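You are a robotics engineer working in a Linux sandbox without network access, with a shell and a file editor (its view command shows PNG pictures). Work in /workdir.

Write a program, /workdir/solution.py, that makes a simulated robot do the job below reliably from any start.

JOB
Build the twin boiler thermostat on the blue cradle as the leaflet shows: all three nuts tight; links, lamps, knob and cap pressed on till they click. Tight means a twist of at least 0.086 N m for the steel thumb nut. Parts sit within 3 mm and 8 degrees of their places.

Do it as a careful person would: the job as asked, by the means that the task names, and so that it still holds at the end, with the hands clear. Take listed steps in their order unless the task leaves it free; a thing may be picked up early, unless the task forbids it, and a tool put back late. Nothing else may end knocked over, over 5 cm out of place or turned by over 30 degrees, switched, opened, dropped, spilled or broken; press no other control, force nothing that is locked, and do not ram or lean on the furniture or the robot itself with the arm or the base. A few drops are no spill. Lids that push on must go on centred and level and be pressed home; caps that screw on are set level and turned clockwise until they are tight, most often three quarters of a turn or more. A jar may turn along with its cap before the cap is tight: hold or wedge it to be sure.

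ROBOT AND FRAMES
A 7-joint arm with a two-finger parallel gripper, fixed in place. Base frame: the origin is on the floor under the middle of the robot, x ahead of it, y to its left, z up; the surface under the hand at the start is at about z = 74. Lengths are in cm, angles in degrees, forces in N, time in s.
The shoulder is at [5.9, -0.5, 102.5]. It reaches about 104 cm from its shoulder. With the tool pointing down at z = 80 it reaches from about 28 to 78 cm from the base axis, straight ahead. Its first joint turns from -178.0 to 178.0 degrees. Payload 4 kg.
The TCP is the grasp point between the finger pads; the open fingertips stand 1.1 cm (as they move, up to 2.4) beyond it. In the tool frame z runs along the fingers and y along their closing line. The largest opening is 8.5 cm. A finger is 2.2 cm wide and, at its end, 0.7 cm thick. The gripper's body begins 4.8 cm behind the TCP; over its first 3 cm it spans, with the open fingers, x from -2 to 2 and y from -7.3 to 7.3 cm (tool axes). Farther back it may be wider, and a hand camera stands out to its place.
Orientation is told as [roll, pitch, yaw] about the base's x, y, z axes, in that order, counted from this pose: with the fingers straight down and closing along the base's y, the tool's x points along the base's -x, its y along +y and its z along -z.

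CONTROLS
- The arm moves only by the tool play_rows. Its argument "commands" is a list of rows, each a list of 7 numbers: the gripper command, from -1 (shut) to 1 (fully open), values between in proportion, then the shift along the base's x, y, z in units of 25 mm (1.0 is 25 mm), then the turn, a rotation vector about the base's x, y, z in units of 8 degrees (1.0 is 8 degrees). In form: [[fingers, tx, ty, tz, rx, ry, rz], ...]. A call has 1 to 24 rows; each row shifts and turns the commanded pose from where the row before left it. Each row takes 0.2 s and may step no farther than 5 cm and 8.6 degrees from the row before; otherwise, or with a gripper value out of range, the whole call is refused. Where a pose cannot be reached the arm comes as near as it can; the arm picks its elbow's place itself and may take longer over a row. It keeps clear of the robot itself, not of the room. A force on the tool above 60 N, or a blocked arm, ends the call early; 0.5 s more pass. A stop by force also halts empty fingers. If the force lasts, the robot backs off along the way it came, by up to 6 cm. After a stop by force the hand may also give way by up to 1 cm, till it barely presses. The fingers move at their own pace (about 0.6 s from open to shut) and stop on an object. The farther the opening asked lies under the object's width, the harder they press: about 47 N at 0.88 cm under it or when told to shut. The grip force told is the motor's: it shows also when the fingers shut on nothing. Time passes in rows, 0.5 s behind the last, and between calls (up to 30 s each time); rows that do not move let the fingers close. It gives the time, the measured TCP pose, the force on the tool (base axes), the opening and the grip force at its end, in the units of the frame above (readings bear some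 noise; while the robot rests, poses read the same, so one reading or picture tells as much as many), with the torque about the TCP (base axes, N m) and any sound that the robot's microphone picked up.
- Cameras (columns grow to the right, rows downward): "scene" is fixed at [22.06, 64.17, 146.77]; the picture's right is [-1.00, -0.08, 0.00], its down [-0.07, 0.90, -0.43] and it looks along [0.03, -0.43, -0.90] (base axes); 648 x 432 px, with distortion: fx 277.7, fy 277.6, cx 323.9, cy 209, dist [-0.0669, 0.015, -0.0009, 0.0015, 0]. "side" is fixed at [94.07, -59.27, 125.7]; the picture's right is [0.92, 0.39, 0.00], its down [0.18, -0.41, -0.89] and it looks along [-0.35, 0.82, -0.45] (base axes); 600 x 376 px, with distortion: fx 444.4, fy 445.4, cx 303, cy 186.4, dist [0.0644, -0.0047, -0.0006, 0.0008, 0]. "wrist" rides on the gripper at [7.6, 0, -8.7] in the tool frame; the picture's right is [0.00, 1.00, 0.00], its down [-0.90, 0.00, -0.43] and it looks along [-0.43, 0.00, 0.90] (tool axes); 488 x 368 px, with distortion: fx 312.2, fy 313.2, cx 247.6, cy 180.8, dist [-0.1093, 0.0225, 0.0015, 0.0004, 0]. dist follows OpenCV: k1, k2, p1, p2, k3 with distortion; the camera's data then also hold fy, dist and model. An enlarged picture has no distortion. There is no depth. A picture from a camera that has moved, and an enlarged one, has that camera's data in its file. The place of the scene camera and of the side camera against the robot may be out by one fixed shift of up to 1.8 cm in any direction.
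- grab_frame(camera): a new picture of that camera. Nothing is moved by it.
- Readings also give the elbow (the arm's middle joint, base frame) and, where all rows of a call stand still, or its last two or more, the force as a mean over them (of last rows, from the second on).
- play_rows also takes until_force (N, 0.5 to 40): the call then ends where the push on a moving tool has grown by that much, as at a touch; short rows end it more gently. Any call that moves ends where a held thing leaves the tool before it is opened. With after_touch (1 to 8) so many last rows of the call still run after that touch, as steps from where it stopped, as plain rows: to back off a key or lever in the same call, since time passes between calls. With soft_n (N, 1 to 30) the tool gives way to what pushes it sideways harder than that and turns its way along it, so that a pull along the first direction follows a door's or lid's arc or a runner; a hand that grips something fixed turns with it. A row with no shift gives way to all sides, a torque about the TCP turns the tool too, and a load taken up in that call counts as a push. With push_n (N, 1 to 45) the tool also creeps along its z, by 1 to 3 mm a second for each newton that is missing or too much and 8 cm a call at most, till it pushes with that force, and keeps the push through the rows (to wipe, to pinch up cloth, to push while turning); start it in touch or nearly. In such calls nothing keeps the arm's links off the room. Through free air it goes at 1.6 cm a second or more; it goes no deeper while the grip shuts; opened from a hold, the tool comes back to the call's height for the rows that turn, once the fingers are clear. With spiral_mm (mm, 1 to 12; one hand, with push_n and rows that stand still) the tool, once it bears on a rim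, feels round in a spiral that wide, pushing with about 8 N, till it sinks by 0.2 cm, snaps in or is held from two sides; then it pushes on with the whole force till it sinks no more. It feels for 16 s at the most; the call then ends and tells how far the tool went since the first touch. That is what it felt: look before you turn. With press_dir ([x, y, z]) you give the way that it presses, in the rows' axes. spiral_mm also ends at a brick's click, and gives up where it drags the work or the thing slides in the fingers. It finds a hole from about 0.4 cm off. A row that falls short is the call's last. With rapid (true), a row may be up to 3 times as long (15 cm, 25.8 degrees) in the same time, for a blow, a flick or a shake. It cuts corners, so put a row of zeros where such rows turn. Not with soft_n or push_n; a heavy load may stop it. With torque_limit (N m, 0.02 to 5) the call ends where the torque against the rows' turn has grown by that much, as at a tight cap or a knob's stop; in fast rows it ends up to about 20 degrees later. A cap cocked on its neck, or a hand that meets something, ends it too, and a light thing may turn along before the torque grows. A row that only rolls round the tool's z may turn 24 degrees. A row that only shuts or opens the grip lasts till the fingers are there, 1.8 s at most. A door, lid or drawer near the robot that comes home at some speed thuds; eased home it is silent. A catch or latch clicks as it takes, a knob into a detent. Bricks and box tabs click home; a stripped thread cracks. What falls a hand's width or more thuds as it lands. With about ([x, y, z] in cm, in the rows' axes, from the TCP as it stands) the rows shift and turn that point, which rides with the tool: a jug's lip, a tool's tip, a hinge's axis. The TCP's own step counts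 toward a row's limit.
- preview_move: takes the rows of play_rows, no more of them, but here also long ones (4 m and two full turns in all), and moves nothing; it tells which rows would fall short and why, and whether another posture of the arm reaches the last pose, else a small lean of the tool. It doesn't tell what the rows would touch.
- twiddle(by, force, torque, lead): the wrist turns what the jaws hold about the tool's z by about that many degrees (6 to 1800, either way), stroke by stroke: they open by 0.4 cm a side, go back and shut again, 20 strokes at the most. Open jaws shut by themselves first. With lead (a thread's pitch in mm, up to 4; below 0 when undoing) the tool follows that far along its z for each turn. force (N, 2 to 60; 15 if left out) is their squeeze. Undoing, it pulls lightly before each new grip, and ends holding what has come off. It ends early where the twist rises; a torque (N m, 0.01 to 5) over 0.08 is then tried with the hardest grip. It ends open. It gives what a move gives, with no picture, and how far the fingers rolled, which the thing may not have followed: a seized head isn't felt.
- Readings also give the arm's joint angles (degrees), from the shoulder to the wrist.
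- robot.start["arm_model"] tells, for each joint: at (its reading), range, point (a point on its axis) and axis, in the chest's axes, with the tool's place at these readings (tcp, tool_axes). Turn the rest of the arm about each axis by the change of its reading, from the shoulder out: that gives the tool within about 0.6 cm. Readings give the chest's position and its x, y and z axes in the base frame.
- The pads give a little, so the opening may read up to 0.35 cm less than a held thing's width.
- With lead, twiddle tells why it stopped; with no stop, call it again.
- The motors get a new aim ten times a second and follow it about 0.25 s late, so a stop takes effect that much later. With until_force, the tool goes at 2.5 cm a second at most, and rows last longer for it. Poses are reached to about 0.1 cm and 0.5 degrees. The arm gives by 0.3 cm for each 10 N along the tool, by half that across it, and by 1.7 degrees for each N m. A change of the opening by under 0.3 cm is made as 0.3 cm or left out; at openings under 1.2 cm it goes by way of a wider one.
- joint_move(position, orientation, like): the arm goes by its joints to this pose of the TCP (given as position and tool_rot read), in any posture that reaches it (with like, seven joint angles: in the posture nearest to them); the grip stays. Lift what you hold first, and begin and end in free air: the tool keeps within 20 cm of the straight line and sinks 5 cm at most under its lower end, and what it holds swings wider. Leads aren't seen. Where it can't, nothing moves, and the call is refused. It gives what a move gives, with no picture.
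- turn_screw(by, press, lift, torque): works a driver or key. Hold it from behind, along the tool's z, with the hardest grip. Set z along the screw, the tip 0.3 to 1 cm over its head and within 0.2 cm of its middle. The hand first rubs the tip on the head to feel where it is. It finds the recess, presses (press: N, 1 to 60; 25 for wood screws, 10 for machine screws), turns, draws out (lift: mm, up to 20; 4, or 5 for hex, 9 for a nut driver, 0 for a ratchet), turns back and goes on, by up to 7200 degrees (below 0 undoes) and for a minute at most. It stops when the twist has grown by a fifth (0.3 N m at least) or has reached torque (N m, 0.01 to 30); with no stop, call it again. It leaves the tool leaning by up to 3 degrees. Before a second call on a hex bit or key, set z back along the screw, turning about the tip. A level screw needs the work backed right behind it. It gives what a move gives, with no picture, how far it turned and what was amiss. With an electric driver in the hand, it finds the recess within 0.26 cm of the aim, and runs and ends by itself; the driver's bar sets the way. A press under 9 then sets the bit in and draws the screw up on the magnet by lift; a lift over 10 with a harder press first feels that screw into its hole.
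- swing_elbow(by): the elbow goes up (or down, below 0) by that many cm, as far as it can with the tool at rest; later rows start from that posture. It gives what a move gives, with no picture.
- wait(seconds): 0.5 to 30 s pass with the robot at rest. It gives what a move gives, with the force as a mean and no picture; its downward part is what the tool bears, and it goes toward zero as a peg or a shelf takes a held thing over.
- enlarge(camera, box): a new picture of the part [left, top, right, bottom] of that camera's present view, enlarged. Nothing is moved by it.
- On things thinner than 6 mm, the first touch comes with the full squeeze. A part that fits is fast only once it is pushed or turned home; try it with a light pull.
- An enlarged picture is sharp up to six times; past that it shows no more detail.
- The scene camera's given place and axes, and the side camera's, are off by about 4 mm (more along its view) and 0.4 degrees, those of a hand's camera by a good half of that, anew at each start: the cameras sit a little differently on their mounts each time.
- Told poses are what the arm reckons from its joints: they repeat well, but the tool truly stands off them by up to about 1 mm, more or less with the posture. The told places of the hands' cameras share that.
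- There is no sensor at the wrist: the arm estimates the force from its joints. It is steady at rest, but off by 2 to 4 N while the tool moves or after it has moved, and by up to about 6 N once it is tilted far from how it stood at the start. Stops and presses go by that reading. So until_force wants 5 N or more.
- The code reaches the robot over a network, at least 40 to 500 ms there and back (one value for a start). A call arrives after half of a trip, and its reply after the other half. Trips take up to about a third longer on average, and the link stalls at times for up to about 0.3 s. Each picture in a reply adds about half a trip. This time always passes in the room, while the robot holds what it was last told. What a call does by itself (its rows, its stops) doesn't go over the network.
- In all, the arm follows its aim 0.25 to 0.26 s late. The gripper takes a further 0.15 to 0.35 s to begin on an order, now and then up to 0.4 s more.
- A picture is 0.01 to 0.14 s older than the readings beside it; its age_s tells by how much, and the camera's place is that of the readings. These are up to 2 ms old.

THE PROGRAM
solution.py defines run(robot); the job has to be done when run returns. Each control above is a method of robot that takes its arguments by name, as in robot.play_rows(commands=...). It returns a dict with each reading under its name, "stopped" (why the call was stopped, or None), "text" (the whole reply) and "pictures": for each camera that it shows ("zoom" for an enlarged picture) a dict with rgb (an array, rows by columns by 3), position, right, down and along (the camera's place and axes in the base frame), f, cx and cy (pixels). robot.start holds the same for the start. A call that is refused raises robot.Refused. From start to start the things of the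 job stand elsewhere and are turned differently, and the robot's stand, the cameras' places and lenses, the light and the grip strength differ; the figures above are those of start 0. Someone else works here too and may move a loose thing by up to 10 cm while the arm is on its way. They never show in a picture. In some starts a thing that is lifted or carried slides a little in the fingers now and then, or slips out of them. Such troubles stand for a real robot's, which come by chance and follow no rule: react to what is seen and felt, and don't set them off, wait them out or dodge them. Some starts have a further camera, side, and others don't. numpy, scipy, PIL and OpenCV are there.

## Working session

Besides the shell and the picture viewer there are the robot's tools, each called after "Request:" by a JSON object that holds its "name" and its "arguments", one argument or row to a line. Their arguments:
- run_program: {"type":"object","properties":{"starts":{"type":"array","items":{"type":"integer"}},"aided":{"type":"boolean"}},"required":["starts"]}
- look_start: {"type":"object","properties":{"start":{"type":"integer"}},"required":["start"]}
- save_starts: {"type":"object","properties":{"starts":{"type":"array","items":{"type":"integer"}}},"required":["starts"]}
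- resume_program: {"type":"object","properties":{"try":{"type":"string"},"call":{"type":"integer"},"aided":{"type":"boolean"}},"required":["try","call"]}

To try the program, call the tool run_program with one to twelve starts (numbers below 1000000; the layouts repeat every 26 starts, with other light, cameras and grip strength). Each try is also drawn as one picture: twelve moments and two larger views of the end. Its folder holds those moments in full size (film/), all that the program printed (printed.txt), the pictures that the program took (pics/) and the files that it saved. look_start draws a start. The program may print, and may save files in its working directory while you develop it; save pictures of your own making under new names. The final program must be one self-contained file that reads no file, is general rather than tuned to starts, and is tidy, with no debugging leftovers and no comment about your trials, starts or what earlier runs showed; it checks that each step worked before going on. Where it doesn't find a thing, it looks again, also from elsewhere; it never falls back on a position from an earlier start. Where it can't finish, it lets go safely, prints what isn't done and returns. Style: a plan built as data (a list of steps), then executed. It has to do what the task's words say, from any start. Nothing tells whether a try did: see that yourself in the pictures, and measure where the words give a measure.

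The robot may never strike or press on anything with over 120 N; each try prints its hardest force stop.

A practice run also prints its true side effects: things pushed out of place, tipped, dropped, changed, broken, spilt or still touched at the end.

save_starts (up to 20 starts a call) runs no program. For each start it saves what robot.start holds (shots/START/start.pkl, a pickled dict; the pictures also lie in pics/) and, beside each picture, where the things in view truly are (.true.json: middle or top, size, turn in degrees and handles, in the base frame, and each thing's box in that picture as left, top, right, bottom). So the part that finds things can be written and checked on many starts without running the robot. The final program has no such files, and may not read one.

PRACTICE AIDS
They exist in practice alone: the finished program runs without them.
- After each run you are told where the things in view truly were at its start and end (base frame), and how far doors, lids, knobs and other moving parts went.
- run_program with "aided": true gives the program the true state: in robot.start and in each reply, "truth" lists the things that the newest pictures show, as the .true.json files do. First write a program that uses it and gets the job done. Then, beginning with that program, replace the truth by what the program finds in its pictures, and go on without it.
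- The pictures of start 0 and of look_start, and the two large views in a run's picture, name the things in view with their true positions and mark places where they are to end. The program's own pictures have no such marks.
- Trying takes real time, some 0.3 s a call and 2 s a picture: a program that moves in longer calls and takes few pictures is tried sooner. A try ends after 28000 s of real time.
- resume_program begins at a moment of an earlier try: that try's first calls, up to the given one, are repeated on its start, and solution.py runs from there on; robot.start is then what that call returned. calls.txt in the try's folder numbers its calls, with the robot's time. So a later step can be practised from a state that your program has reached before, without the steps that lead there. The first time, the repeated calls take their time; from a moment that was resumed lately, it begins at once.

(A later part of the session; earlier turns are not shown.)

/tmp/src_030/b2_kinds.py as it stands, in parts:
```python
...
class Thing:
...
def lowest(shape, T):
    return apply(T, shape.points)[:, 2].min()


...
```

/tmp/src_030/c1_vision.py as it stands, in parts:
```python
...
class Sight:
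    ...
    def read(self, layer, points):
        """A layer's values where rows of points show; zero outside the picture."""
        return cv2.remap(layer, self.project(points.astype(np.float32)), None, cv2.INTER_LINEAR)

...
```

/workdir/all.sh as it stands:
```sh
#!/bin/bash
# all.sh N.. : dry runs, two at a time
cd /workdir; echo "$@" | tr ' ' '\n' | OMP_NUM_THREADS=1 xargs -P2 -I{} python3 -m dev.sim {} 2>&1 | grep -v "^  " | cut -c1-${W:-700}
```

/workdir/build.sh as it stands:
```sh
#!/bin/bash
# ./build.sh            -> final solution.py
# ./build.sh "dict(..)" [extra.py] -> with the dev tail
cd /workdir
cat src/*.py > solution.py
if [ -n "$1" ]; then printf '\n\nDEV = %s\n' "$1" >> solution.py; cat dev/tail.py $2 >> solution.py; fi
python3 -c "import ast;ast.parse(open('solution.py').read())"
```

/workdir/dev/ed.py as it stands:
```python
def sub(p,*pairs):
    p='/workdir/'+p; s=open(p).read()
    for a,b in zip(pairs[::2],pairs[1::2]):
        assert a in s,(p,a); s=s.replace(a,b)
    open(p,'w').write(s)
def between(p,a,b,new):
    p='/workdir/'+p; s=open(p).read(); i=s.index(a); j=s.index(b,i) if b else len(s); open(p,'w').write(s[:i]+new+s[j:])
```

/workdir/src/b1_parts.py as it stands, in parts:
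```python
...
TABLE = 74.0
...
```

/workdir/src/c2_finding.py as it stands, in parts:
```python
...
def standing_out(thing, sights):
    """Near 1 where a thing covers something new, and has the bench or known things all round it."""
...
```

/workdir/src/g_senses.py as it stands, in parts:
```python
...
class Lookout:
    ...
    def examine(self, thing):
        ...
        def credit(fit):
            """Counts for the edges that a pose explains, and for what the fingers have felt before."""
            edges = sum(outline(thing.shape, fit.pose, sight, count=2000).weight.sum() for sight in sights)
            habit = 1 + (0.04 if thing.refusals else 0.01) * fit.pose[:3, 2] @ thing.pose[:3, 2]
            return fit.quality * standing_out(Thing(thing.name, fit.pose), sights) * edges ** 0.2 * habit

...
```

```bash
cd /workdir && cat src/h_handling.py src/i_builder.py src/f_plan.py
```

```text
# ---------------------------------------------------------------------------------------------
# Taking things and putting them down
# ---------------------------------------------------------------------------------------------
DROP = 0.25          # how far above its place a thing may be let go


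class Handler(Lookout):
    """Brings loose things to a seat or out of the way."""

    def choose_grip(self, thing, seat, things):
        """The grip and its width with which to take a thing from among these things, if there is one."""
        if way_out(thing, things) is None or hardship(thing.name, thing.pose, bodies(things, [thing])) >= 30:
            return None, None
        choice, rise = (np.inf,), depth_in(thing, things) + 1.5
        if seat:
            choice = Prospects(thing, things, seat, []).best_grip(rise, thing.shunned)
        if choice[0] > REGRIP + 3:
            choice = Prospects(thing, things, seat, stations(thing, things)).best_grip(rise, thing.shunned)
        return choice[1:]

    def make_room(self, thing, seat):
        """Does something about a thing that cannot be taken as it lies."""
        if thing.shunned:
            thing.shunned = []
            return
        neighbours = [(gap((thing.shape, thing.pose), (t.shape, t.pose), 6), t) for t in self.loose() if t is not thing]
        neighbours = [t for space, t in sorted(neighbours, key=lambda pair: pair[0]) if space < 6]
        for gone in [[t] for t in neighbours] + [neighbours] * (len(neighbours) > 1):
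            if self.choose_grip(thing, seat, [t for t in self.things if t not in gone])[0] is not None:
                for other in gone:
                    if self.choose_grip(other, None, self.things)[0] is not None:
                        self.carry(other, None)
                        return
        self.drag(thing)

    def drag(self, thing):
        """Slides a thing to where it is easier to take, pushed from behind or under the fingertips."""
        arm, plan = self.arm, best_drag(thing, self.things, self.drags)
        if plan is None:
            thing.examined = False
            raise Trouble(f"the {thing.name} cannot be taken where it lies")
        tool, opening, way, pressing = plan
        planned, arm.opening, thing.examined = thing.pose, max(opening, 3.0 * pressing), False
        self.drags.append(plan)
        self.travel(raised(tool, tool[2, 3] + 5) if pressing else tool @ shift(z=-5))
        if pressing and not (self.relocate(thing) and distance(thing.pose, planned) < 1):
            return
        arm.grip(opening)
        thing.dragged_from.append(thing.pose)
        if pressing:
            self.travel(moved(tool, thing.pose[:3, 3] - planned[:3, 3] + 1.2 * Z))
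            motion = arm.drag(way[1:])
        else:
            motion = arm.shove(tool, way[-1])
        thing.pose = moved(motion @ thing.pose, (thing.pose - motion @ thing.pose)[2, 3] * Z)

    def line_up(self, thing, seat):
        """Brings the open fingers over a thing, and gives the grip and its width."""
        for attempt in range(7):
            if not thing.examined:
                self.examine(thing)
            grip, width = self.choose_grip(thing, seat, self.things)
            if grip is None:
                self.make_room(thing, seat)
                continue
            planned, self.arm.opening = thing.pose @ grip, width + SPARE
            thing.shunned.append(planned)
            self.travel(planned @ shift(z=-5))
            thing.shunned.pop()
            if not self.relocate(thing):
                thing.examined, thing.shunned = False, thing.shunned + [planned] * attempt
            elif (distance(thing.pose @ grip, planned) < 1.0
                  and np.isfinite(crowding(thing.pose @ grip, width, self.others(thing), 1.5))):
                return grip, width
        raise Trouble(f"no way is found to take the {thing.name}")

    def take(self, thing, seat):
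        """Takes hold of a thing in a way that suits the seat, and lifts it."""
        arm, (grip, width) = self.arm, self.line_up(thing, seat)
        tool = thing.pose @ grip
        arm.follow([tool @ shift(z=-2.5)])
        met = arm.follow([tool], stride=0.5, until_force=9)
        if not met:
            arm.grip(width - 0.9)
        if met or abs(arm.width - width + 0.05) > 0.3:
            empty = arm.width < width - 0.7
            arm.grip(width + SPARE)
            self.back_off()
            if empty and thing.shunned:
                self.mirages.append(thing)
                self.lose(thing, thing.middle)
            thing.examined, thing.shunned = False, thing.shunned + [tool]
            raise Trouble(f"the fingers did not close on the {thing.name} as they should")
        self.hold = Hold(thing, grip @ shift(*(inv(tool) @ arm.tool)[:3, 3] * [1, 0, 1]), width)
        thing.shunned = []
        self.lift(way_out(thing, self.things, tool, width))

    def lift(self, shifts):
        """Lifts the thing just taken by these shifts; past an overhang it feels its way, and gives up if it snags."""
        arm, thing, tool = self.arm, self.hold.thing, self.arm.aim
        way = [moved(tool, by) for by in shifts or [0.5 * Z]]
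        arm.follow(way, stride=1.0)
        tight = shifts is None or len(shifts) > 1 and norm(shifts[-1][:2]) > 0
        snagged = tight and arm.follow([moved(arm.aim, 5 * Z)], 0.5, until_force=9)
        self.check_hold()
        if snagged:
            arm.follow([way[-1], moved(way[-1], (tool[2, 3] - way[-1][2, 3] + 0.3) * Z)], 0.5, until_force=9)
            self.let_go(moved(thing.pose, (way[-1] - tool)[:3, 3] * [1, 1, 0]))
            self.back_off()
            thing.examined = False
            raise Trouble(f"the {thing.name} catches on something above it")

    def choose_place(self, seat):
        """The place to which the held thing goes next, and its pose there: at worst, back where it was."""
        thing, grip, width = self.hold
        if seat:
            cost, place, T = Prospects(thing, self.things, seat, []).best_place(grip, width, drop=DROP)
            if cost < REGRIP + 3:
                return place, T
        for goal in [seat] * bool(seat) + [None]:
            _, place, T = Prospects(thing, self.things, goal, stations(thing, self.things)).best_place(grip, width, drop=DROP)
            if place:
                return place, T
        return Place(thing.pose, depth_in(thing, self.things)), thing.pose

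    def bring(self, seat):
        """Carries the held thing over the seat, or over a place on the way to it, and lines it up."""
        thing = self.hold.thing
        history = thing.put_down
        for _ in range(3):
            thing.put_down = history
            place, T = self.choose_place(seat)
            hover, twin = moved(T, (place.stroke + 1.5) * Z) @ self.hold.grip, inv(place.pose) @ T
            thing.put_down = history + [T] * (place is not seat)
            if place.holder:
                aside = [raised(moved(hover @ shift(0, 12 * s, -2), Z), hover[2, 3]) for s in BOTH]
                if thing.shape.radius > 8 or not self.measure_holder(place.holder, [hover], 0.54):
                    self.measure_holder(place.holder, aside, 0.4)
            self.travel(hover)
            self.measure_hold()
            T = place.pose @ twin
            if np.isfinite(crowding(moved(T, (place.drop + DROP) * Z) @ self.hold.grip, self.hold.width, self.others(), place.stroke)):
                break
        for height, stride in ((1.2, 1.0), (0.35, 0.5)):
            self.arm.follow([moved(T, (place.stroke + height) * Z) @ self.hold.grip], stride)
            self.check_hold()
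        return place, T

    def height_over(self, T):
        return (self.arm.tool @ inv(self.hold.grip))[2, 3] - T[2, 3]

    def lower(self, T, stroke):
        """Lowers the held thing till it touches, and tells how far above the pose T it has stopped."""
        arm = self.arm
        for height, stride in [(stroke - 0.7, 0.15), (0.3, 0.5)] * bool(stroke > 2) + [(-0.6, 0.15)]:
            if self.height_over(T) > height + 0.1:
                if arm.follow([moved(arm.aim, (height - self.height_over(T)) * Z)], stride, until_force=7):
                    break
        self.check_hold()
        return self.height_over(T)

    def insert(self, T, stroke, proud):
        """Lowers the held thing to about that far above the pose T, feeling its way in if it catches.

        A thing that is well in but stops a little higher may only have slid in the fingers.
        """
        left = self.lower(T, stroke)
        if left < proud or self.arm.clicked:
            return
        for _ in range(3):
            guided = self.arm.feel_in(0.2)
            before, left = left, self.lower(T, stroke)
            if self.arm.clicked:
                return
            if left < proud + 0.15 * guided or left > before - 0.1:
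                break
        if left > np.clip(stroke - 0.1, proud, proud + 0.45) or stroke and self.gone_astray(moved(T, left * Z)):
            self.draw_back(T, stroke)

    def gone_astray(self, T):
        """Tells if the held thing shows beside the pose T, and if so takes it to lie that way in the fingers."""
        thing, grip, width = self.hold
        sight, tool = self.eye.look_at(thing.shape, T), self.arm.tool
        fit = find_pose(thing.shape, T, [sight], Leeway([0.4, 0.4, 0.04, 4, 4, 3]), self.others())
        off = (apply(fit.pose, thing.shape.middle) - apply(T, thing.shape.middle)) * [1, 1, 0]
        astray = norm(off) > 0.3 and fit.quality > CLEAR
        if astray:
            self.hold = Hold(thing, inv(moved(tool @ inv(grip), 0.15 * unit(off))) @ tool, width)
        return astray

    def draw_back(self, T, stroke, upside_down=False):
        """Lifts the held thing off a place into which it does not go.

        One that has tumbled, looks nearly alike both ways and is refused twice is taken to be upside down.
        """
        (thing, grip, width), left = self.hold, self.height_over(T)
        self.arm.follow([moved(self.arm.aim, (stroke + 1.5 - left) * Z)], stride=1.0)
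        thing.refusals += 1
        if upside_down or thing.tumbled and thing.kind.turned_over == "nearly" and thing.refusals % 2 == 0:
            thing.pose, self.hold = thing.pose @ overturn(thing.name), Hold(thing, overturn(thing.name) @ grip, width)
            raise Trouble(f"the {thing.name} seems to be upside down")
        raise Trouble(f"the {thing.name} does not go into its place")

    def let_go(self, T):
        thing, _, width = self.hold
        self.arm.grip(width + 0.7)
        thing.pose, self.hold = T, None

    def back_off(self):
        self.arm.follow([self.arm.tool @ shift(z=-5)], stride=1.5)

    def carry(self, thing, seat):
        """Takes a thing over its seat, by way of other places if it has to be taken anew; with no seat, aside."""
        for _ in range(4):
            if not self.hold:
                self.take(thing, seat)
            place, T = self.bring(seat)
            if place is seat:
                return T
            self.insert(T, place.stroke, 0.6 if place.holder else 2.0)
            self.let_go(T)
            self.back_off()
            if seat is None:
                return T
        raise Trouble(f"the {thing.name} could not be turned the right way")


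# ---------------------------------------------------------------------------------------------
# Doing the steps
# ---------------------------------------------------------------------------------------------
SWEEP = 100          # degrees that the fingers turn a nut in one stroke
PITCH = 0.08         # of the studs' thread
THREAD = 0.48        # how far above its seat a nut meets the thread
TIGHT = 0.12         # N m, with a margin over the twist that the job asks for
PUSH = 51            # N, the hardest push on a part that is to click
ATTEMPTS = 12


class Builder(Handler):
    def __init__(self, robot):
        super().__init__(robot)
        self.built = {}

    def put(self, step, T):
        """Lowers the held part onto its seat and lets it go; tells how high above the seat it was felt to be."""
        arm = self.arm
        arm.clicked = False
        self.insert(T, step.stroke, {"set": 0.25, "press": 0.45, "screw": THREAD + 0.15}[step.finish])
        if step.finish == "press" and not arm.clicked:
            arm.push_home(self.height_over(T), PUSH - 10)
            if not arm.clicked and self.height_over(T) > 0.5:
                self.draw_back(T, step.stroke)
        if step.finish == "screw":
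            if self.hold.thing.tumbled and self.height_over(T) < THREAD / 2.5:
                self.draw_back(T, step.stroke, upside_down=True)
            arm.follow([moved(spun(arm.aim, -SWEEP * Z, T[:3, 3]), -0.2 * Z)])
        left = self.height_over(T)
        self.let_go(T)
        self.back_off()
        return left

    def set(self, part, left):
        self.inspect(part, 2 * left if left > 0.25 else 0.0)

    def press(self, part, left):
        """Presses on a part's top with the shut fingers, unless it has clicked already."""
        arm, top = self.arm, part.pose @ shift(z=part.shape.high[2] + fingertip(0))
        if arm.clicked:
            return
        self.inspect(part, left + 0.3, left + 0.6)
        tool = min((top @ turn(Z, a) @ DOWN for a in range(0, 360, 15)),
                   key=lambda T: norm(turn_between(arm.tool, T)) / 90 + strain(T)
                   - 5 * room(hand_shape(0.0), moved(T, -0.3 * Z), self.others(part), 0.4))
        arm.grip(0)
        self.travel(moved(tool, 2.5 * Z))
        arm.push_home(arm.tool[2, 3] - tool[2, 3], PUSH)
        self.back_off()
        arm.grip(OPEN / 2)
        if not arm.clicked:
            raise Trouble(f"the {part.name} does not click home")

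    def screw(self, nut, left):
        """Runs a nut down with light strokes, and has the wrist confirm that it is tight."""
        self.inspect(nut, left + 0.3, left + 0.7)
        arm, axis, width, others = self.arm, nut.pose[:3, 3], nut.kind.pinches[0].width, self.others(nut)
        homes = [moved(turn(Z, a) @ DOWN, axis + (fingertip(width) + 0.3) * Z) for a in range(0, 360, 10)]
        home = min(homes, key=lambda T: norm(turn_between(arm.tool, T)) / 200 + max(
            min(crowding(tool, width, others, 2) + strain(tool), 9)
            for tool in (spun(T, -a * Z, axis) for a in range(0, SWEEP + 1, 25))))
        arm.opening, tight = width + 0.7, False
        self.travel(moved(home, 4 * Z))
        for turned in range(SWEEP, int(1.7 * 360 * THREAD / PITCH), 2 * SWEEP):
            arm.follow([home], stride=1.0)
            if turned > 0.8 * 360 * THREAD / PITCH or nut.turnings:
                arm.follow([spun(home, -0.3 * SWEEP * Z, axis)])
                tight = arm.tighten(0.4 * SWEEP, TIGHT, PITCH)
                if tight:
                    break
                arm.follow([home])
            arm.spin(width, SWEEP, 2)
        nut.turnings += 1
        self.back_off()
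        if not tight:
            if nut.tumbled and nut.turnings % 2 == 0:
                nut.pose = nut.pose @ overturn(nut.name)
            raise Trouble("the nut does not get tight")
        self.inspect(nut, THREAD)

    def clear_seat(self, part, seat):
        """Puts aside the loose things that would be in the part's way, or shut in by it."""
        placed = Thing(part.name, seat.pose)
        for thing in self.loose():
            space = [gap((placed.shape, placed.pose), (thing.shape, moved(thing.pose, rise * Z)), 8) for rise in range(9)]
            if thing is not part and space[0] < 8:
                before = [t for t in self.things if t is not part]
                if min(space) < 0.3 or (self.choose_grip(thing, None, before + [placed])[0] is None
                                        and self.choose_grip(thing, None, before)[0] is not None):
                    self.carry(thing, None)

    def stock_up(self, name, attempt):
        """Looks for what is lost, and for the part that is needed if it isn't known where it is."""
        for look in range(attempt, attempt + 3):
            lost, known = self.lost is not None, list(self.things)
            if lost:
                self.look_round()
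            missing = any(sum(t.name == key for t in self.things) < kind.count for key, kind in KINDS.items())
            if lost and missing or not self.loose(name) or not any(t.name == "cradle" for t in self.things):
                self.survey(6 * (look % 3 - 1) if look else 0)
            if all([self.confirm(t) for t in self.loose() if t.tumbled and t not in known]):
                break
        for cradle in (t for t in self.things if t.name == "cradle"):
            cradle.built_in, self.built["cradle"] = True, cradle
        if not self.loose(name) or "cradle" not in self.built:
            self.mirages = []
            raise Trouble(f"the {name if 'cradle' in self.built else 'cradle'} is not to be seen")

    def do(self, step, attempt):
        self.straighten()
        if self.hold and (self.hold.thing.name != step.part or attempt % 3 == 2):
            self.carry(self.hold.thing, None)
        if not self.hold:
            self.stock_up(step.part, attempt)
        seat = Place(step.seat, step.stroke, LEAN[step.finish], self.built[step.holder], SWEEP * (step.finish == "screw"))
        part = self.hold.thing if self.hold else min(self.loose(step.part), key=lambda t: distance(t.pose, seat.pose))
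        x, y, z = part.pose[:3, 3] - seat.pose[:3, 3]
        begun = (not self.hold and step.finish != "set" and np.hypot(x, y) < 0.35 and z < step.stroke
                 and angle(part.pose[:3, 2], Z) < 8 and (step.finish == "screw" or attempt % 3 < 2))
        if begun:
            part.pose = like(part.name, seat.pose, part.pose)
            self.look_down(part.middle, 18)
        elif not self.hold:
            self.clear_seat(part, seat)
        getattr(self, step.finish)(part, max(z, 0.3) if begun else self.put(step, self.carry(part, seat)))
        part.pose, part.built_in, self.built[step.label] = seat.pose, True, part

    def complete(self, step):
        """Does a step, trying again as long as that makes sense, and tells if it is done."""
        self.arm.clicked = False
        for attempt in range(ATTEMPTS):
            try:
                self.do(step, attempt)
                return True
            except (Trouble, self.arm.robot.Refused) as trouble:
                print(f"{step.label}: {trouble}")
        return False

    def withdraw(self):
        """Puts down what the hand still holds, and takes the hand clear."""
        try:
            if self.hold:
                self.carry(self.hold.thing, None)
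        except (Trouble, self.arm.robot.Refused) as trouble:
            print(trouble)
        if self.hold:
            self.arm.follow([moved(self.arm.aim, (TABLE - self.arm.aim[2, 3]) * Z)], 0.5, until_force=7)
            self.let_go(self.arm.tool @ inv(self.hold.grip))
            self.back_off()
        self.arm.follow([raised(self.arm.aim, TABLE + 28)])


def run(robot):
    builder = Builder(robot)
    for number, step in enumerate(PLAN):
        if not builder.complete(step):
            print("Not done:", ", ".join(rest.label for rest in PLAN[number:]))
            break
    builder.withdraw()


# ---------------------------------------------------------------------------------------------
# The leaflet's steps. A seat is a part's pose on its holder; the stroke is how far above the
# seat the two begin to meet.
# ---------------------------------------------------------------------------------------------
Step = namedtuple("Step", "label part holder seat stroke finish")
PLAN = [
    Step("back plate", "plate", "cradle", shift(0, 0, 6.2), 0.7, "set"),
    Step("left sleeve", "sleeve", "back plate", shift(-2.9, 0, -4.228), 5.2, "set"),
    Step("right sleeve", "sleeve", "back plate", shift(2.9, 0, -4.228), 5.2, "set"),
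    Step("left gland", "gland", "back plate", shift(-9.17, 0, 0.972) @ turn(Z, 180), 1.45, "set"),
    Step("right gland", "gland", "back plate", shift(9.17, 0, 0.972), 1.45, "set"),
    Step("left terminal block", "terminal", "back plate", shift(-7.54, 0, 0.972), 0.55, "set"),
    Step("right terminal block", "terminal", "back plate", shift(7.54, 0, 0.972), 0.55, "set"),
    Step("left link", "link", "left terminal block", shift(0, 0, 1.8), 0.8, "press"),
    Step("right link", "link", "right terminal block", shift(0, 0, 1.8), 0.8, "press"),
    Step("control thermostat", "control", "back plate", shift(-2.9, 0, 1.852), 4.95, "set"),
    Step("safety limiter", "limiter", "back plate", shift(2.9, 0, 1.852), 4.95, "set"),
    Step("clamp bar", "bar", "back plate", shift(0, 0, 4.452), 3.45, "set"),
    Step("middle nut", "nut", "back plate", shift(0, 0, 5.242), 0.87, "screw"),
    Step("hood", "hood", "back plate", shift(0, 0, 0.972), 6.95, "set"),
    Step("left nut", "nut", "hood", shift(-5.71, 0, 5.6), 0.83, "screw"),
    Step("right nut", "nut", "hood", shift(5.71, 0, 5.6), 0.83, "screw"),
    Step("green lamp", "green lamp", "hood", shift(-8.2, 0, 5.6), 1.07, "press"),
    Step("red lamp", "red lamp", "hood", shift(8.2, 0, 5.6), 1.07, "press"),
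    Step("knob", "knob", "hood", shift(-2.9, 0, 5.7), 1.25, "press"),
    Step("reset cap", "cap", "hood", shift(2.9, 0, 5.7), 1.15, "press"),
]
LEAN = {"set": 50, "press": 20, "screw": 5}
```

```bash
cd /workdir && cat dev/tail.py && cat dev/exam.py && cat lg.sh sl.sh
```

```text
# ===== DEV ONLY =====
import pickle, time, sys, traceback
np.set_printoptions(precision=2, suppress=True, linewidth=200)
LOG = open('log.txt', 'w', buffering=1); T0 = time.time(); STATE = dict(calls=0, pic=0, depth=0)
def log(*a): print(' ' * STATE['depth'] + ' '.join(str(x) for x in a), file=LOG)
def rel(A, B): D = inv(A) @ B; return np.r_[D[:3, 3], turn_between(np.eye(4), D)]
class Spy:
    def __init__(s, r): s.r, s.start, s.Refused = r, r.start, r.Refused
    def __getattr__(s, k):
        def f(**a):
            r = getattr(s.r, k)(**a); STATE['calls'] += 1
            if k != 'enlarge':
                o = {x: y for x, y in a.items() if x != 'commands'}
                extra = [l for l in r['text'].split('\n') if l.split(':')[0] not in ('t', 'position', 'tool_rot', 'wrist_force', 'moment', 'width', 'grip_force', 'joint angles', 'elbow', 'chest position', 'chest axes', 'mean force') and not l.startswith('joints allow')]
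                log('#%d' % STATE['calls'], k[:4], len(a.get('commands', ())), o or '', 't%.0f' % r['t'], r['position'], 'e', (STATE['b'].arm.aim[:3, 3] - r['position']), 'F', r['wrist_force'], 'w', r['width'], r['grip_force'], 'j3 %.0f' % r['joint angles'][2], ' '.join(extra).replace('the force on the tool changed by as much as was asked', 'TOUCH').replace("; the commanded pose now lies on the row's line, as far along as the tool got", '')[:500])
            return r
        return f
def _wrap(cls, name):
    f = getattr(cls, name)
    def g(self, *a, **k):
        if name not in ('lower', 'inspect', 'gone_astray'): log('>', name, *[getattr(x, 'label', None) or x.name for x in a if hasattr(x, 'name') or hasattr(x, 'label')], '(%.0fs)' % (time.time() - T0)); STATE['depth'] += 1
        try: r = f(self, *a, **k)
        except Trouble as e: log('!', name, e); raise
        finally: STATE['depth'] -= 1
        if isinstance(r, (float, bool, np.floating, np.bool_)): log('=', name, round(float(r), 2))
        return r
    setattr(cls, name, g)
for _c in (Lookout, Handler, Builder):
    for _n in list(vars(_c)):
        if _n in ('survey', 'look_round', 'examine', 'make_room', 'drag', 'take', 'bring', 'lower', 'put', 'press', 'screw', 'do', 'inspect', 'withdraw', 'carry', 'gone_astray'): _wrap(_c, _n)
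_fit, _find = fit_pose, find
def fit_pose(shape, T, sights, leeway, others=(), start=None):
    r = _fit(shape, T, sights, leeway, others, start)
    name = next((k for k, v in SHAPES.items() if v is shape), None)
    for s in sights if not STATE.get('quiet') and name and len(sights) <= 2 and STATE['b'].built and not STATE.get('stock') else ():
        STATE['pic'] += 1
        im = (255 * (s.rgb[..., ::-1] / 255.) ** (1 / 1.4)).astype(np.uint8).copy()
        for u, v in outline(shape, r.pose, s, others).pixels.round().astype(int): im[v, u:u + 2] = (255, 255, 0)
        cv2.putText(im, '%d %s q%.2f s%.2f' % (STATE['pic'], name, r.quality, r.support), (3, 14), 0, .5, (0, 255, 255))
        cv2.imwrite('f%03d.jpg' % STATE['pic'], im)
        if DEV.get('keep'): pickle.dump(dict(name=name, T=T, pose=r.pose, rgb=s.rgb, f=s.f, cx=s.centre[0], cy=s.centre[1], camera=s.camera, tool=s.cover[0][1], width=STATE['b'].arm.width, cast=STATE['b'].eye.cast, leeway=tuple(leeway), others=[(next(k for k, v in SHAPES.items() if v is a), b) for a, b in others]), open('f%03d.pkl' % STATE['pic'], 'wb'))
        m = apply(T, shape.middle)
        log('f%03d' % STATE['pic'], name, 'q%.2f s%.2f v%.2f' % (r.quality, r.support, r.shown), np.r_[(apply(r.pose, shape.middle) - m) @ leeway.axes, turn_between(T, r.pose) @ leeway.axes])
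    return r
def find(name, sights, things, *a, **k):
    STATE['quiet'] = True
    try: M = _find(name, sights, things, *a, **k)
    finally: STATE['quiet'] = False
    log('find', name, a[:1], [round(f.quality, 2) for f in M[:3]], *((apply(M[0].pose, SHAPES[name].middle), M[0].pose[2, :3]) if M else ()))
    return M
def save(b, tag):
    pickle.dump(dict(calls=STATE['calls'], things=[dict(vars(t), kind=None, shape=None) for t in b.things], built={k: b.things.index(t) for k, t in b.built.items()}, aim=b.arm.aim, opening=b.arm.opening,
                     eye={k: v for k, v in vars(b.eye).items() if k != 'arm'}, reply={k: v for k, v in b.arm.reply.items() if k != 'pictures'}), open('state_%s.pkl' % tag, 'wb'))
    log('STATE', tag, 'call', STATE['calls'])
_stock = Lookout.take_stock
def take_stock(self, sights, first=False):
    STATE['stock'] = True; before = list(self.things)
    if DEV.get('keep') and not first: pickle.dump(dict(sights=[dict(rgb=s.rgb, f=s.f, cx=s.centre[0], cy=s.centre[1], camera=s.camera, tool=s.cover[0][1], width=8.5, cast=self.eye.cast) for s in sights], things=[(t.name, t.pose, t.built_in) for t in self.things]), open('stock%03d.pkl' % STATE['calls'], 'wb'))
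    _stock(self, sights, first); STATE['stock'] = False
    log('stock: dropped', [t.name for t in before if t not in self.things], 'missing', [k for k, v in KINDS.items() if sum(t.name == k for t in self.things) < v.count])
Lookout.take_stock = take_stock
_do, _init, _run = Builder.do, Builder.__init__, run
class Stop(BaseException): pass
def do(self, step, *a):
    k = STATE['k'] = PLAN.index(step)
    if k < DEV.get('first', 0) or k not in DEV.get('only', range(99)): return
    if STATE.get('saved') != k and not self.hold and self.built: save(self, k); STATE['saved'] = k
    if k >= DEV.get('stop', 99): raise Stop()
    return _do(self, step, *a)
_bring, _follow = Handler.bring, Arm.follow
def bring(self, seat):
    k = STATE['k']; dice = STATE.setdefault('dice', np.random.default_rng(int(abs(self.eye.lens['rgb'].sum())) + DEV.get('seed', 0)))
    if k in DEV.get('drop', ()) and STATE.setdefault('dropped', []).count(k) < DEV.get('times', 1):
        STATE['dropped'].append(k); STATE['slip'] = dice.random() < DEV.get('chance', 1)
    return _bring(self, seat)
def follow(self, poses, stride=3.5, **o):
    if STATE.get('slip') and len(poses) > 2 and STATE['b'].hold:
        STATE['slip'] = False; i = min(int(STATE['dice'].integers(-len(poses) // 4, len(poses))), len(poses) - 1); i = max(i, 0)
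        _follow(self, poses[:i + 1]); w = self.opening; log('DROP', i, len(poses), self.tool[:3, 3]); print('DROP', PLAN[STATE['k']].label)
        self.grip(w + 2.4); self.grip(w); poses = poses[i:]
    return _follow(self, poses, stride, **o)
Handler.bring, Arm.follow = bring, follow
_complete = Builder.complete
def complete(self, step):
    if _complete(self, step): return True
    if 'drop' not in DEV or any(s.holder == step.label for s in PLAN): return False
    print('SKIP', step.label); log('SKIP', step.label)
    if not self.loose(step.part): KINDS[step.part] = KINDS[step.part]._replace(count=KINDS[step.part].count - 1)
    return True
Builder.complete = complete
def init(self, robot):
    STATE['b'] = self
    if 'state' in DEV:
        S = pickle.load(open(DEV['state'], 'rb')); robot.start = dict(S['reply'], pictures={'wrist': S['eye']['lens']}); STATE['calls'] = S['calls']
    _init(self, robot)
    if 'state' in DEV:
        vars(self.eye).update(S['eye']); self.arm.aim, self.arm.opening = S['aim'], S['opening']
        for d in S['things']:
            t = Thing(d['name'], d['pose']); vars(t).update({k: v for k, v in d.items() if v is not None}); self.things.append(t)
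        self.built = {k: self.things[i] for k, i in S['built'].items()}
Builder.do, Builder.__init__ = do, init
def run(robot):
    try: _run(Spy(robot))
    except Stop: pass
    except Exception: log(traceback.format_exc()); print(traceback.format_exc()[-400:])
    if 'extra' in globals(): extra(STATE['b'])
    print('real %.0f s, calls %d' % (time.time() - T0, STATE['calls']))
"""Offline: repeats every examine of the runs on its two saved pictures."""
from dev.off import *
import re
for run in sys.argv[2:]:
  for run in glob.glob('runs/%s*' % run):
    L = open(run + '/log.txt').read().split('\n'); b = load(run[5:], re.findall(r'_(\d+)\.pkl', glob.glob(run + '/state_*')[0])[0])
    for i, l in enumerate(L):
        m = re.search(r'> examine (%s) ' % sys.argv[1], l)
        if not m: continue
        fs = []
        for x in L[i + 1:i + 40]:
            if re.match(r' *f\d+', x): fs.append(x.split()[0])
            elif fs or '!' in x: break
        if not fs: continue
        D = [pickle.load(open('%s/%s.pkl' % (run, f), 'rb')) for f in fs]
        S = [Sight(d, d['camera'], [(hand_shape(8.5, True, False), d['tool'])], d['cast']) for d in D[:2]]
        thing = Thing(D[0]['name'], D[-1]['T']); b.things = b.things[:1] + [Thing(n, T) for n, T in D[0]['others']] + [thing]
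        for t in b.things[1:-1]: t.built_in = t.name == 'cradle' or t.pose[2, 3] > 75.5 and not t.kind.pinches == () and distance(t.pose, next(c.pose for c in b.things if c.name == 'cradle')) < 14
        b.look_down = lambda *a, **k: None; b.eye.look_at = lambda *a, S=S, **k: S.pop(0)
        try: b.examine(thing); print(run[5:], fs[0], thing.name, 'was', D[-1]['T'][2, :3], 'now', thing.pose[2, :3], thing.pose[:2, 2], 'z %.2f' % lowest(thing.shape, thing.pose))
        except Trouble as e: print(run[5:], fs[0], e)
#!/bin/bash
# lg.sh RUN [from [to]] : the log without tracebacks
grep -v '^  File\|^ *[~^][~^]*$' $(ls -d /workdir/runs/$1* | head -1)/log.txt | sed -n "${2:-1},${3:-\$}p" | cut -c1-${W:-230}
#!/bin/bash
# sl.sh RUN FROMSTATE TOSTATE [all] : short log between two steps
F='^ *#[0-9]* play [0-9]*  t\|^ *> \(carry\|take\|bring\)\|^ *! \(carry\|take\|bring\)'; [ -n "$4" ] && F='^ *> \(carry\|bring\)\|^ *! \(carry\|take\|bring\)'
W=400 /workdir/lg.sh $1 | awk "/^ *STATE $2 /,/^ *STATE $3 /" | grep -v "$F" | sed "s/^ *//; s/ e \[[^]]*\]//; s/stopped in row//; s/{'until_force': \([0-9]*\)}/uf\1/; s/{'push_n'[^}]*}/SPIRAL/; s/{'by'[^}]*}//; s/the tool went since the first touch//; s/{'position'[^}]*}//; s/; the commanded pose.*//; s/  */ /g" | cut -c1-${W:-170}
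```

```bash
cd /workdir && grep -n "TABLE =" src/*.py && grep -n "def lowest" -A8 src/*.py && cat src/c2_finding.py
```

```text
src/b1_parts.py:4:TABLE = 74.0
src/b2_kinds.py:131:def lowest(shape, T):
src/b2_kinds.py-132-    return apply(T, shape.points)[:, 2].min()
src/b2_kinds.py-133-
src/b2_kinds.py-134-
src/b2_kinds.py-135-def levelled(name, T, things):
src/b2_kinds.py-136-    """T laid exactly as the thing rests, if it nearly lies so on the bench or on another thing."""
src/b2_kinds.py-137-    shape = SHAPES[name]
src/b2_kinds.py-138-    middle = apply(T, shape.middle)
src/b2_kinds.py-139-    ups = [apply(turn(Z, a), up) for up in [Z] + [rest.pose[2, :3] for rest in rests(name)]


# ---------------------------------------------------------------------------------------------
# Finding things in a set of pictures
# ---------------------------------------------------------------------------------------------
FOUND = 0.33         # the least quality of a match that is taken for the thing
CLEAR = 0.6          # the quality that leaves no doubt
BENCH_SIDE = 45      # the bearing at which the bench stands, roughly
LYING = ("control", "limiter", "sleeve")


def find_bench(sights):
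    """The bench, from the light strips along its front edge and its two ends."""
    step, half = 0.4, SHAPES["bench"].high[0] - 0.6
    xs, ys = np.arange(-100, 100, step), np.arange(15, 80, step)
    grid, span = np.dstack([*np.meshgrid(xs, ys), np.zeros((len(ys), len(xs)))]), round(2 * half / step)

    def ridges(light):
        return np.nan_to_num(light - np.maximum(np.roll(light, 3, 0), np.roll(light, -3, 0))).clip(0).mean(1)

    options = []
    for yaw in range(BENCH_SIDE - 105, BENCH_SIDE - 75):
        T = shift(z=TABLE) @ turn(Z, yaw)
        seen = sum(s.read(s.open.astype(np.float32), apply(T, grid)) for s in sights)
        light = sum(s.read(s.tones[..., 2] * s.open, apply(T, grid)) for s in sights) / np.where(seen > 0.9, seen, np.nan)
        front, ends = ridges(light), ridges(light.T)
        ends = ends[:-span] + ends[span:]
        options.append((front.max() + ends.max(), T @ shift(xs[ends.argmax()] + half, ys[front.argmax()] - 0.6)))
    return Thing("bench", max(options, key=lambda option: option[0])[1])


def silhouette(sight, solids, T):
    mask = np.zeros(sight.size[::-1], np.uint8)
    for solid in solids:
        points = apply(T, solid.points)
        if sight.depth(points).min() > 0.5:
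            cv2.fillConvexPoly(mask, cv2.convexHull(sight.project(points).round().astype(np.int32)), 1)
    return mask


def grown(mask, pixels):
    return cv2.dilate(mask, np.ones((2 * pixels + 1,) * 2, np.uint8)) > 0


def fringe(sight, thing):
    """By how many pixels a thing's outline may be off."""
    return int(np.clip(0.12 * sight.f / max(sight.depth(thing.middle), 5), 2, 8))


def strike_off(sight, things):
    """Marks the pixels that things account for, the lower solids first, but not what lies on them."""
    solids = [(thing, solid) for thing in things for solid in thing.shape.solids if solid.colour != "bench"]
    for thing, solid in sorted(solids, key=lambda pair: apply(pair[0].pose, pair[1].points)[:, 2].max()):
        mask = silhouette(sight, [solid], thing.pose)
        if mask.any():
            if thing.built_in and thing.decks and solid is thing.shape.solids[0]:
                sight.unexplained[sight.open & (mask > 0)] = 1
            mask = grown(mask, fringe(sight, thing))
            sight.unexplained[mask & (sight.likeness(solid.colour) > 0.3) if thing.decks else mask] = 0


@functools.lru_cache(maxsize=None)
def plan_view(name, k):
    """A resting thing from above, about the middle of its main colour: pose, points, colours and a ring round it."""
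    shape, T = SHAPES[name], rests(name)[k].pose
    points, normals, colours = shape.skin
    eye = np.array([3.0, -8.0, 45.0])
    points = apply(T, points)
    share = (colours[:, None] == colours).mean(1)
    seen = (unit(eye - points) * (normals @ T[:3, :3].T)).sum(1) * share / share.max() > np.arange(len(points)) % 20 / 20
    seen = np.flatnonzero(seen & ~shape.hides(T, points, eye) & (points[:, 2] < 12))[:50]
    points, colours = points[seen], colours[seen]
    main = shape.solids[0].colour if shape.solids[0].colour in colours else colours[0]
    anchor = points[colours == main].mean(0) * [1, 1, 0]
    corners = apply(T, shape.points)
    corners = corners[corners[:, 2] < 12]
    corners = corners[cv2.convexHull(corners[:, :2].astype(np.float32), returnPoints=False).ravel()]
    corners = np.vstack([corners, corners[:1]])
    way = np.r_[0, np.linalg.norm(np.diff(corners[:, :2], axis=0), axis=1).cumsum()]
    ring = np.array([np.interp(np.linspace(0, way[-1], 30, endpoint=False), way, c) for c in corners.T]).T
    ring += unit(np.cross(np.roll(ring, -1, axis=0) - np.roll(ring, 1, axis=0), Z)) * (0.3 + 0.04 * shape.radius)
    return moved(T, -anchor), points - anchor, colours, main, ring[~shape.hides(T, ring, eye)] - anchor


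def spots(sights, colour, z, size, step):
    """Places at height z where the pictures show patches of a colour that are about that size."""
    found = []
    for sight in sights:
        blur = 0.5 * size * sight.f / (sight.eye[2] - z)
        patches = cv2.blur(sight.likeness(colour) * sight.unexplained, (int(3 * blur) + 1,) * 2)
        skip = int(blur / 4) + 1
        found.append(sight.on_level(np.argwhere(patches[::skip, ::skip] > 0.25)[:, ::-1] * skip, z))
    found = np.concatenate(found)
    found = found[np.unique((found[:, :2] / step).round() @ [1, 1e4], return_index=True)[1]]
    return found[np.linalg.norm((found - SHOULDER)[:, :2], axis=1) < 105][:30000]


def hunches(name, sights, things, fallen, near):
    """Rough poses at which the pictures show a thing's colours: a few for each of the likeliest places."""
    shape, kind = SHAPES[name], KINDS[name]
    decks = [(z, t) for t in (things if kind.pinches else things[:1]) for z in t.decks]
    poses, scores = [], []
    for k in range(1, len(rests(name))) if fallen else range(1 + (name in LYING)):
        rest, points, colours, main, ring = plan_view(name, k)
        key, step = points[colours == main], max(0.25, shape.radius / 10)
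        layers = [{c: s.evidence(c) for c in {*colours}} for s in sights]
        strange = [s.unexplained * (1 - s.likeness("bench")) for s in sights]

        def score(seeds, yaw):
            inside, outside = (np.float32(seeds)[:, None] + np.float32(apply(turn(Z, yaw), p)) for p in (points, ring))
            total, views = np.zeros(len(seeds)), np.ones(len(seeds))
            for s, layer, odd in zip(sights, layers, strange):
                k = s.shows(seeds, -s.f * shape.radius / 40)
                if k.any():
                    total[k] += sum(s.read(layer[c], inside[k][:, colours == c]).sum(1) for c in layer) / len(points)
                    total[k] -= (0.7 * s.read(layer[main], outside[k]).clip(0) + 0.3 * s.read(odd, outside[k])).mean(1)
                    views[k] += s.read(s.unexplained, inside[k]).mean(1)
            return total / np.sqrt(views)

        seeds = []
        for level, deck in decks:
            found = spots(sights, main, level + key[:, 2].mean(), key[:, :2].std(0).min(), step) * [1, 1, 0] + level * Z
            seeds.append(found[deck.shape.distance(apply(inv(deck.pose), found)) < 0.2])
        seeds = np.concatenate(seeds)
        for t in things if kind.pinches else ():
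            seeds = seeds[t.shape.distance(apply(inv(t.pose), seeds + 0.15 * Z)) > 0]
        seeds = seeds if near is None else seeds[np.linalg.norm((seeds - near)[:, :2], axis=1) < shape.radius + 3]
        period = 360 if abs(rest[2, 2]) < 0.99 or not kind.pinches else 360 / kind.fold if kind.fold else 1
        yaws = [yaw for yaw in np.arange(0, period, 8 if shape.radius > 8 else 20)
                if len(seeds) and (kind.pinches or abs(wrap(yaw + 90 - BENCH_SIDE)) < 70)]
        if len(seeds) > 400:
            seeds = seeds[np.argsort(-np.maximum.reduce([score(seeds, yaw) for yaw in yaws[::2]]))[:400]]
        for yaw in yaws:
            worth = score(seeds, yaw)
            for i in np.argsort(-worth)[:40]:
                if worth[i] > -0.05:
                    poses.append(moved(turn(Z, yaw) @ rest, seeds[i]))
                    scores.append(worth[i])
    poses = np.array([poses[i] for i in np.argsort(scores)[::-1]]).reshape(-1, 4, 4)
    places = apply(poses, shape.middle[None])[:, 0] / min(shape.radius, 6)
    looks = np.c_[poses[:, :3, 2], poses[:, 2, :2] ** 2, poses[:, :3, 0] * (kind.fold == 1)]
    chosen = []
    for i, most in zip(spaced(places, 0.9, 4), (7, 2, 2, 1)):
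        here = np.linalg.norm(places - places[i], axis=1) < 0.45
        chosen += list(poses[here][spaced(looks[here], 0.7, most)])
    docked = [rack.pose @ shift(x, 0, z) @ turn(Z, yaw) for rack in things if rack.name == "rack"
              for x, z in RACK_HOLES.get(name, ()) for yaw in (range(0, 360 // kind.fold, 45) if kind.fold else [0])]
    return chosen + [T for T in docked if not fallen and any(
        s.read(s.evidence(shape.solids[0].colour), apply(T, shape.skin[0])[None]).clip(0).mean() > 0.02 for s in sights)]


def best_views(shape, T, sights, most=3):
    """The sharpest pictures of a thing, one from each place."""
    points = apply(T, shape.skin[0][:60])[None]
    worth = [s.read(s.open.astype(np.float32), points).mean() ** 2 * s.f / s.depth(points[0]).mean() for s in sights]
    ranked = [sights[i] for i in np.argsort(worth)[::-1] if worth[i] > 0.1 * max(worth)]
    return [ranked[i] for i in spaced(np.array([s.eye for s in ranked]), 1, most)]


def standing_out(thing, sights):
    """Near 1 where a thing covers something new, and has the bench or known things all round it."""
    inside, around = [], []
    for sight in sights:
        mask = silhouette(sight, thing.shape.solids, thing.pose)
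        core, near, far = (grown(mask, k * fringe(sight, thing)) for k in range(3))
        inside.append(sight.unexplained[core & sight.open])
        around.append(np.maximum(sight.likeness("bench"), 1 - sight.unexplained)[far & ~near & sight.open])
    inside, around = np.concatenate(inside), np.concatenate(around)
    return float(np.sqrt(inside.mean() * around.mean())) if len(inside) and len(around) else 0.0


def find(name, sights, things, fallen=False, near=None):
    """The best matches for a kind of thing among what the known things leave unexplained.

    A thing that may have fallen is sought on any of its sides, and failing that, at a slant.
    """
    shape, kind = SHAPES[name], KINDS[name]
    widest = [s for s in sights if not any(o.f < s.f and norm(o.eye - s.eye) < 1 for o in sights)]
    guesses = [T for way in {False, fallen} for T in hunches(name, widest, things, way, near)]
    reach, matches = 0.3 + shape.radius / 10, []
    for lean in [6 if name in LYING[:2] else 1.0 if kind.pinches else 0.1] + [20] * (fallen and bool(kind.pinches)):
        if any(fit.quality > CLEAR for fit in matches):
            break
        for T in guesses:
            views, spin = best_views(shape, T, sights), 12 if kind.fold or T[2, 2] < 0.9 else 0.01
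            leeway = Leeway([reach, reach, min(0.15 + lean / 12, 0.8), lean, lean, spin])
            fit = find_pose(shape, T, views, leeway, bodies(things))
            if fit.quality > 0.2:
                worth = standing_out(Thing(name, fit.pose), views) * (1 - lean // 20 / 10)
                matches.append(fit._replace(quality=fit.quality * worth))
    return sorted(matches, key=lambda fit: -fit.quality)
```

```bash
cd /workdir && python3 -m dev.exam 'control|limiter' 030_start24 033 2>&1 | cut -c1-200 > /tmp/before.txt; python3 - <<'E'
exec(open('/workdir/dev/ed.py').read())
sub('src/g_senses.py', '''            """Counts for the edges that a pose explains, and for what the fingers have felt before."""''',
'''            """Counts for the edges that a pose explains and for what the fingers have felt, but against sinking in."""''',
'''            return fit.quality * standing_out(Thing(thing.name, fit.pose), sights) * edges ** 0.2 * habit''',
'''            sunk = 1 + 0.3 * max(TABLE - 0.3 - lowest(thing.shape, fit.pose), 0)
            return fit.quality * standing_out(Thing(thing.name, fit.pose), sights) * edges ** 0.2 * habit / sunk''')
E
./build.sh "dict(keep=1)"; python3 -m dev.exam 'control|limiter' 030_start24 033 2>&1 | cut -c1-200 > /tmp/after.txt; wc -l /tmp/before.txt; diff /tmp/before.txt /tmp/after.txt; head -20 /tmp/after.txt
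```

```text
31 /tmp/before.txt
2c2
< 030_start24 f131 control was [-1.  0. -0.] now [-0.17  0.98  0.06] [ 0.75 -0.66] z 72.84
---
> 030_start24 f131 control was [-1.  0. -0.] now [-1.  0. -0.] [ 0.75 -0.66] z 74.00
4,5c4,5
< 030_start24 f147 control was [ 0.18  0.98 -0.07] now [0.3  0.95 0.02] [ 0.76 -0.65] z 72.65
< 030_start24 f155 control was [ 0.27  0.96 -0.06] now [-0.2   0.98  0.07] [ 0.76 -0.65] z 72.70
---
> 030_start24 f147 control was [ 0.18  0.98 -0.07] now [ 1.   -0.03 -0.04] [ 0.77 -0.64] z 74.03
> 030_start24 f155 control was [ 0.27  0.96 -0.06] now [ 1. -0. -0.] [ 0.77 -0.64] z 74.00
7,8c7,8
< 030_start24 f171 control was [-0.21  0.98  0.  ] now [0.28 0.96 0.04] [ 0.79 -0.62] z 73.05
< 030_start24 f178 control was [0.28 0.96 0.04] now [0.31 0.95 0.02] [ 0.78 -0.62] z 72.54
---
> 030_start24 f171 control was [-0.21  0.98  0.  ] now [-1.  0. -0.] [ 0.79 -0.61] z 74.00
> 030_start24 f178 control was [0.28 0.96 0.04] now [ 1.   -0.04 -0.03] [ 0.79 -0.61] z 74.03
12c12
< 030_start24 f217 limiter was [-1. -0.  0.] now [-1. -0. -0.] [-0.27 -0.96] z 74.00
---
> 030_start24 f217 limiter was [-1. -0.  0.] now [-1.  0.  0.] [-0.27 -0.96] z 74.00
030_start24 f001 control was [1. 0. 0.] now [ 1. -0.  0.] [-0.81 -0.59] z 74.80
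030_start24 f131 control was [-1.  0. -0.] now [-1.  0. -0.] [ 0.75 -0.66] z 74.00
030_start24 f138 control was [-0.19  0.98 -0.03] now [-1.    0.04 -0.05] [ 0.74 -0.67] z 73.71
030_start24 f147 control was [ 0.18  0.98 -0.07] now [ 1.   -0.03 -0.04] [ 0.77 -0.64] z 74.03
030_start24 f155 control was [ 0.27  0.96 -0.06] now [ 1. -0. -0.] [ 0.77 -0.64] z 74.00
030_start24 f164 control was [-0.18  0.98  0.09] now [-1.    0.05 -0.07] [ 0.78 -0.62] z 73.66
030_start24 f171 control was [-0.21  0.98  0.  ] now [-1.  0. -0.] [ 0.79 -0.61] z 74.00
030_start24 f178 control was [0.28 0.96 0.04] now [ 1.   -0.04 -0.03] [ 0.79 -0.61] z 74.03
030_start24 f185 control was [0.31 0.95 0.02] now [ 1.   -0.05 -0.03] [ 0.79 -0.61] z 73.72
030_start24 f201 limiter was [-1.    0.06 -0.01] now [-1. -0. -0.] [ 0.1  -0.99] z 74.00
030_start24 f209 limiter was [-1.    0.01 -0.  ] now [-1.  0.  0.] [ 0.1  -0.99] z 74.00
030_start24 f217 limiter was [-1. -0.  0.] now [-1.  0.  0.] [-0.27 -0.96] z 74.00
030_start24 f225 limiter was [-1.    0.   -0.01] now [-1. -0. -0.] [-0.27 -0.96] z 74.00
033_start1 f045 control was [-1.  0. -0.] now [-1. -0. -0.] [ 0.72 -0.69] z 74.00
033_start1 f055 control was [ 1.   -0.04 -0.03] now [ 1. -0.  0.] [-0.85 -0.53] z 74.00
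033_start1 f067 limiter was [-0.   -1.    0.02] now [-0.   -1.    0.02] [-0.63  0.77] z 74.00
033_start4 f099 control was [ 1.    0.08 -0.  ] now [ 1. -0.  0.] [-0.92  0.38] z 74.00
033_start4 f106 control was [ 1. -0.  0.] now [ 1.  0. -0.] [-0.92  0.38] z 74.00
033_start4 f113 control was [ 1.  0. -0.] now [ 1.  0. -0.] [-0.92  0.38] z 74.00
033_start4 f121 control was [ 1. -0. -0.] now [ 1. -0. -0.] [0.13 0.99] z 74.00
```

```bash
cd /workdir && time W=300 ./all.sh 0 5 12 21 17 15
```

```text
== 0 71s back plate: MOVE sleeve(w1.7 t0) take(w5.8 t0) | left terminal block: take(w1.4 t0) take(w3.6 t0) | control thermostat: take(w4.2 t0) take(w4.2 t45) | hood: DRAG hood [96. 17. 77.] [-14.  -5.   0.] r22 t40 8s take(w5.8 t15)
== 5 115s left sleeve: DRAG sleeve [35. 70. 75.] [4. 3. 0.] r0 t20 10s take(w1.2 t18) take(w1.2 t27) take(w1.7 t0) [24s] | control thermostat: take(w3.4 t16) take(w0.6 t59) | safety limiter: take(w4.2 t45) take(w4.2 t45) [21s] | clamp bar: DRAG bar [33. 82. 74.] [  6. -10.   0.] r0 t30 5s DRAG bar [
== 12 62s safety limiter: take(w1.0 t32) take(w4.2 t0) | hood: DRAG hood [97. 27. 77.] [-14.  -5.   0.] r45 t50 12s take(w5.8 t15)
== 21 45s hood: DRAG hood [96. 17. 77.] [  3. -19.   0.] r-57 t50 3s take(w5.8 t45)
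== 17 90s back plate: MOVE control(w3.4 t14) take(w5.8 t0) | safety limiter: take(w1.0 t33) take(w4.2 t0) | clamp bar: DRAG bar [36. 71. 74.] [-3. -8.  0.] r0 t20 20s take(w2.0 t0) [21s] | hood: DRAG hood [81. 28. 77.] [-8.  0.  0.] r0 t20 16s take(w5.8 t15)
== 15 72s right sleeve: DRAG sleeve [29. 77. 75.] [10. -4.  0.] r0 t20 7s take(w1.2 t18) take(w1.2 t27) take(w1.7 t0) [20s] | safety limiter: take(w1.0 t39) take(w4.2 t0)
real	3m55.010s
user	5m58.806s
sys	0m7.695s
```

```bash
cd /workdir && ./build.sh "dict(keep=1,drop=range(13,20),times=2,chance=0.8)" && df -h /workdir | tail -1 && du -sh runs
```

```text
/dev/vda        252G  8.5G   73G  11% /
7.0G	runs
```

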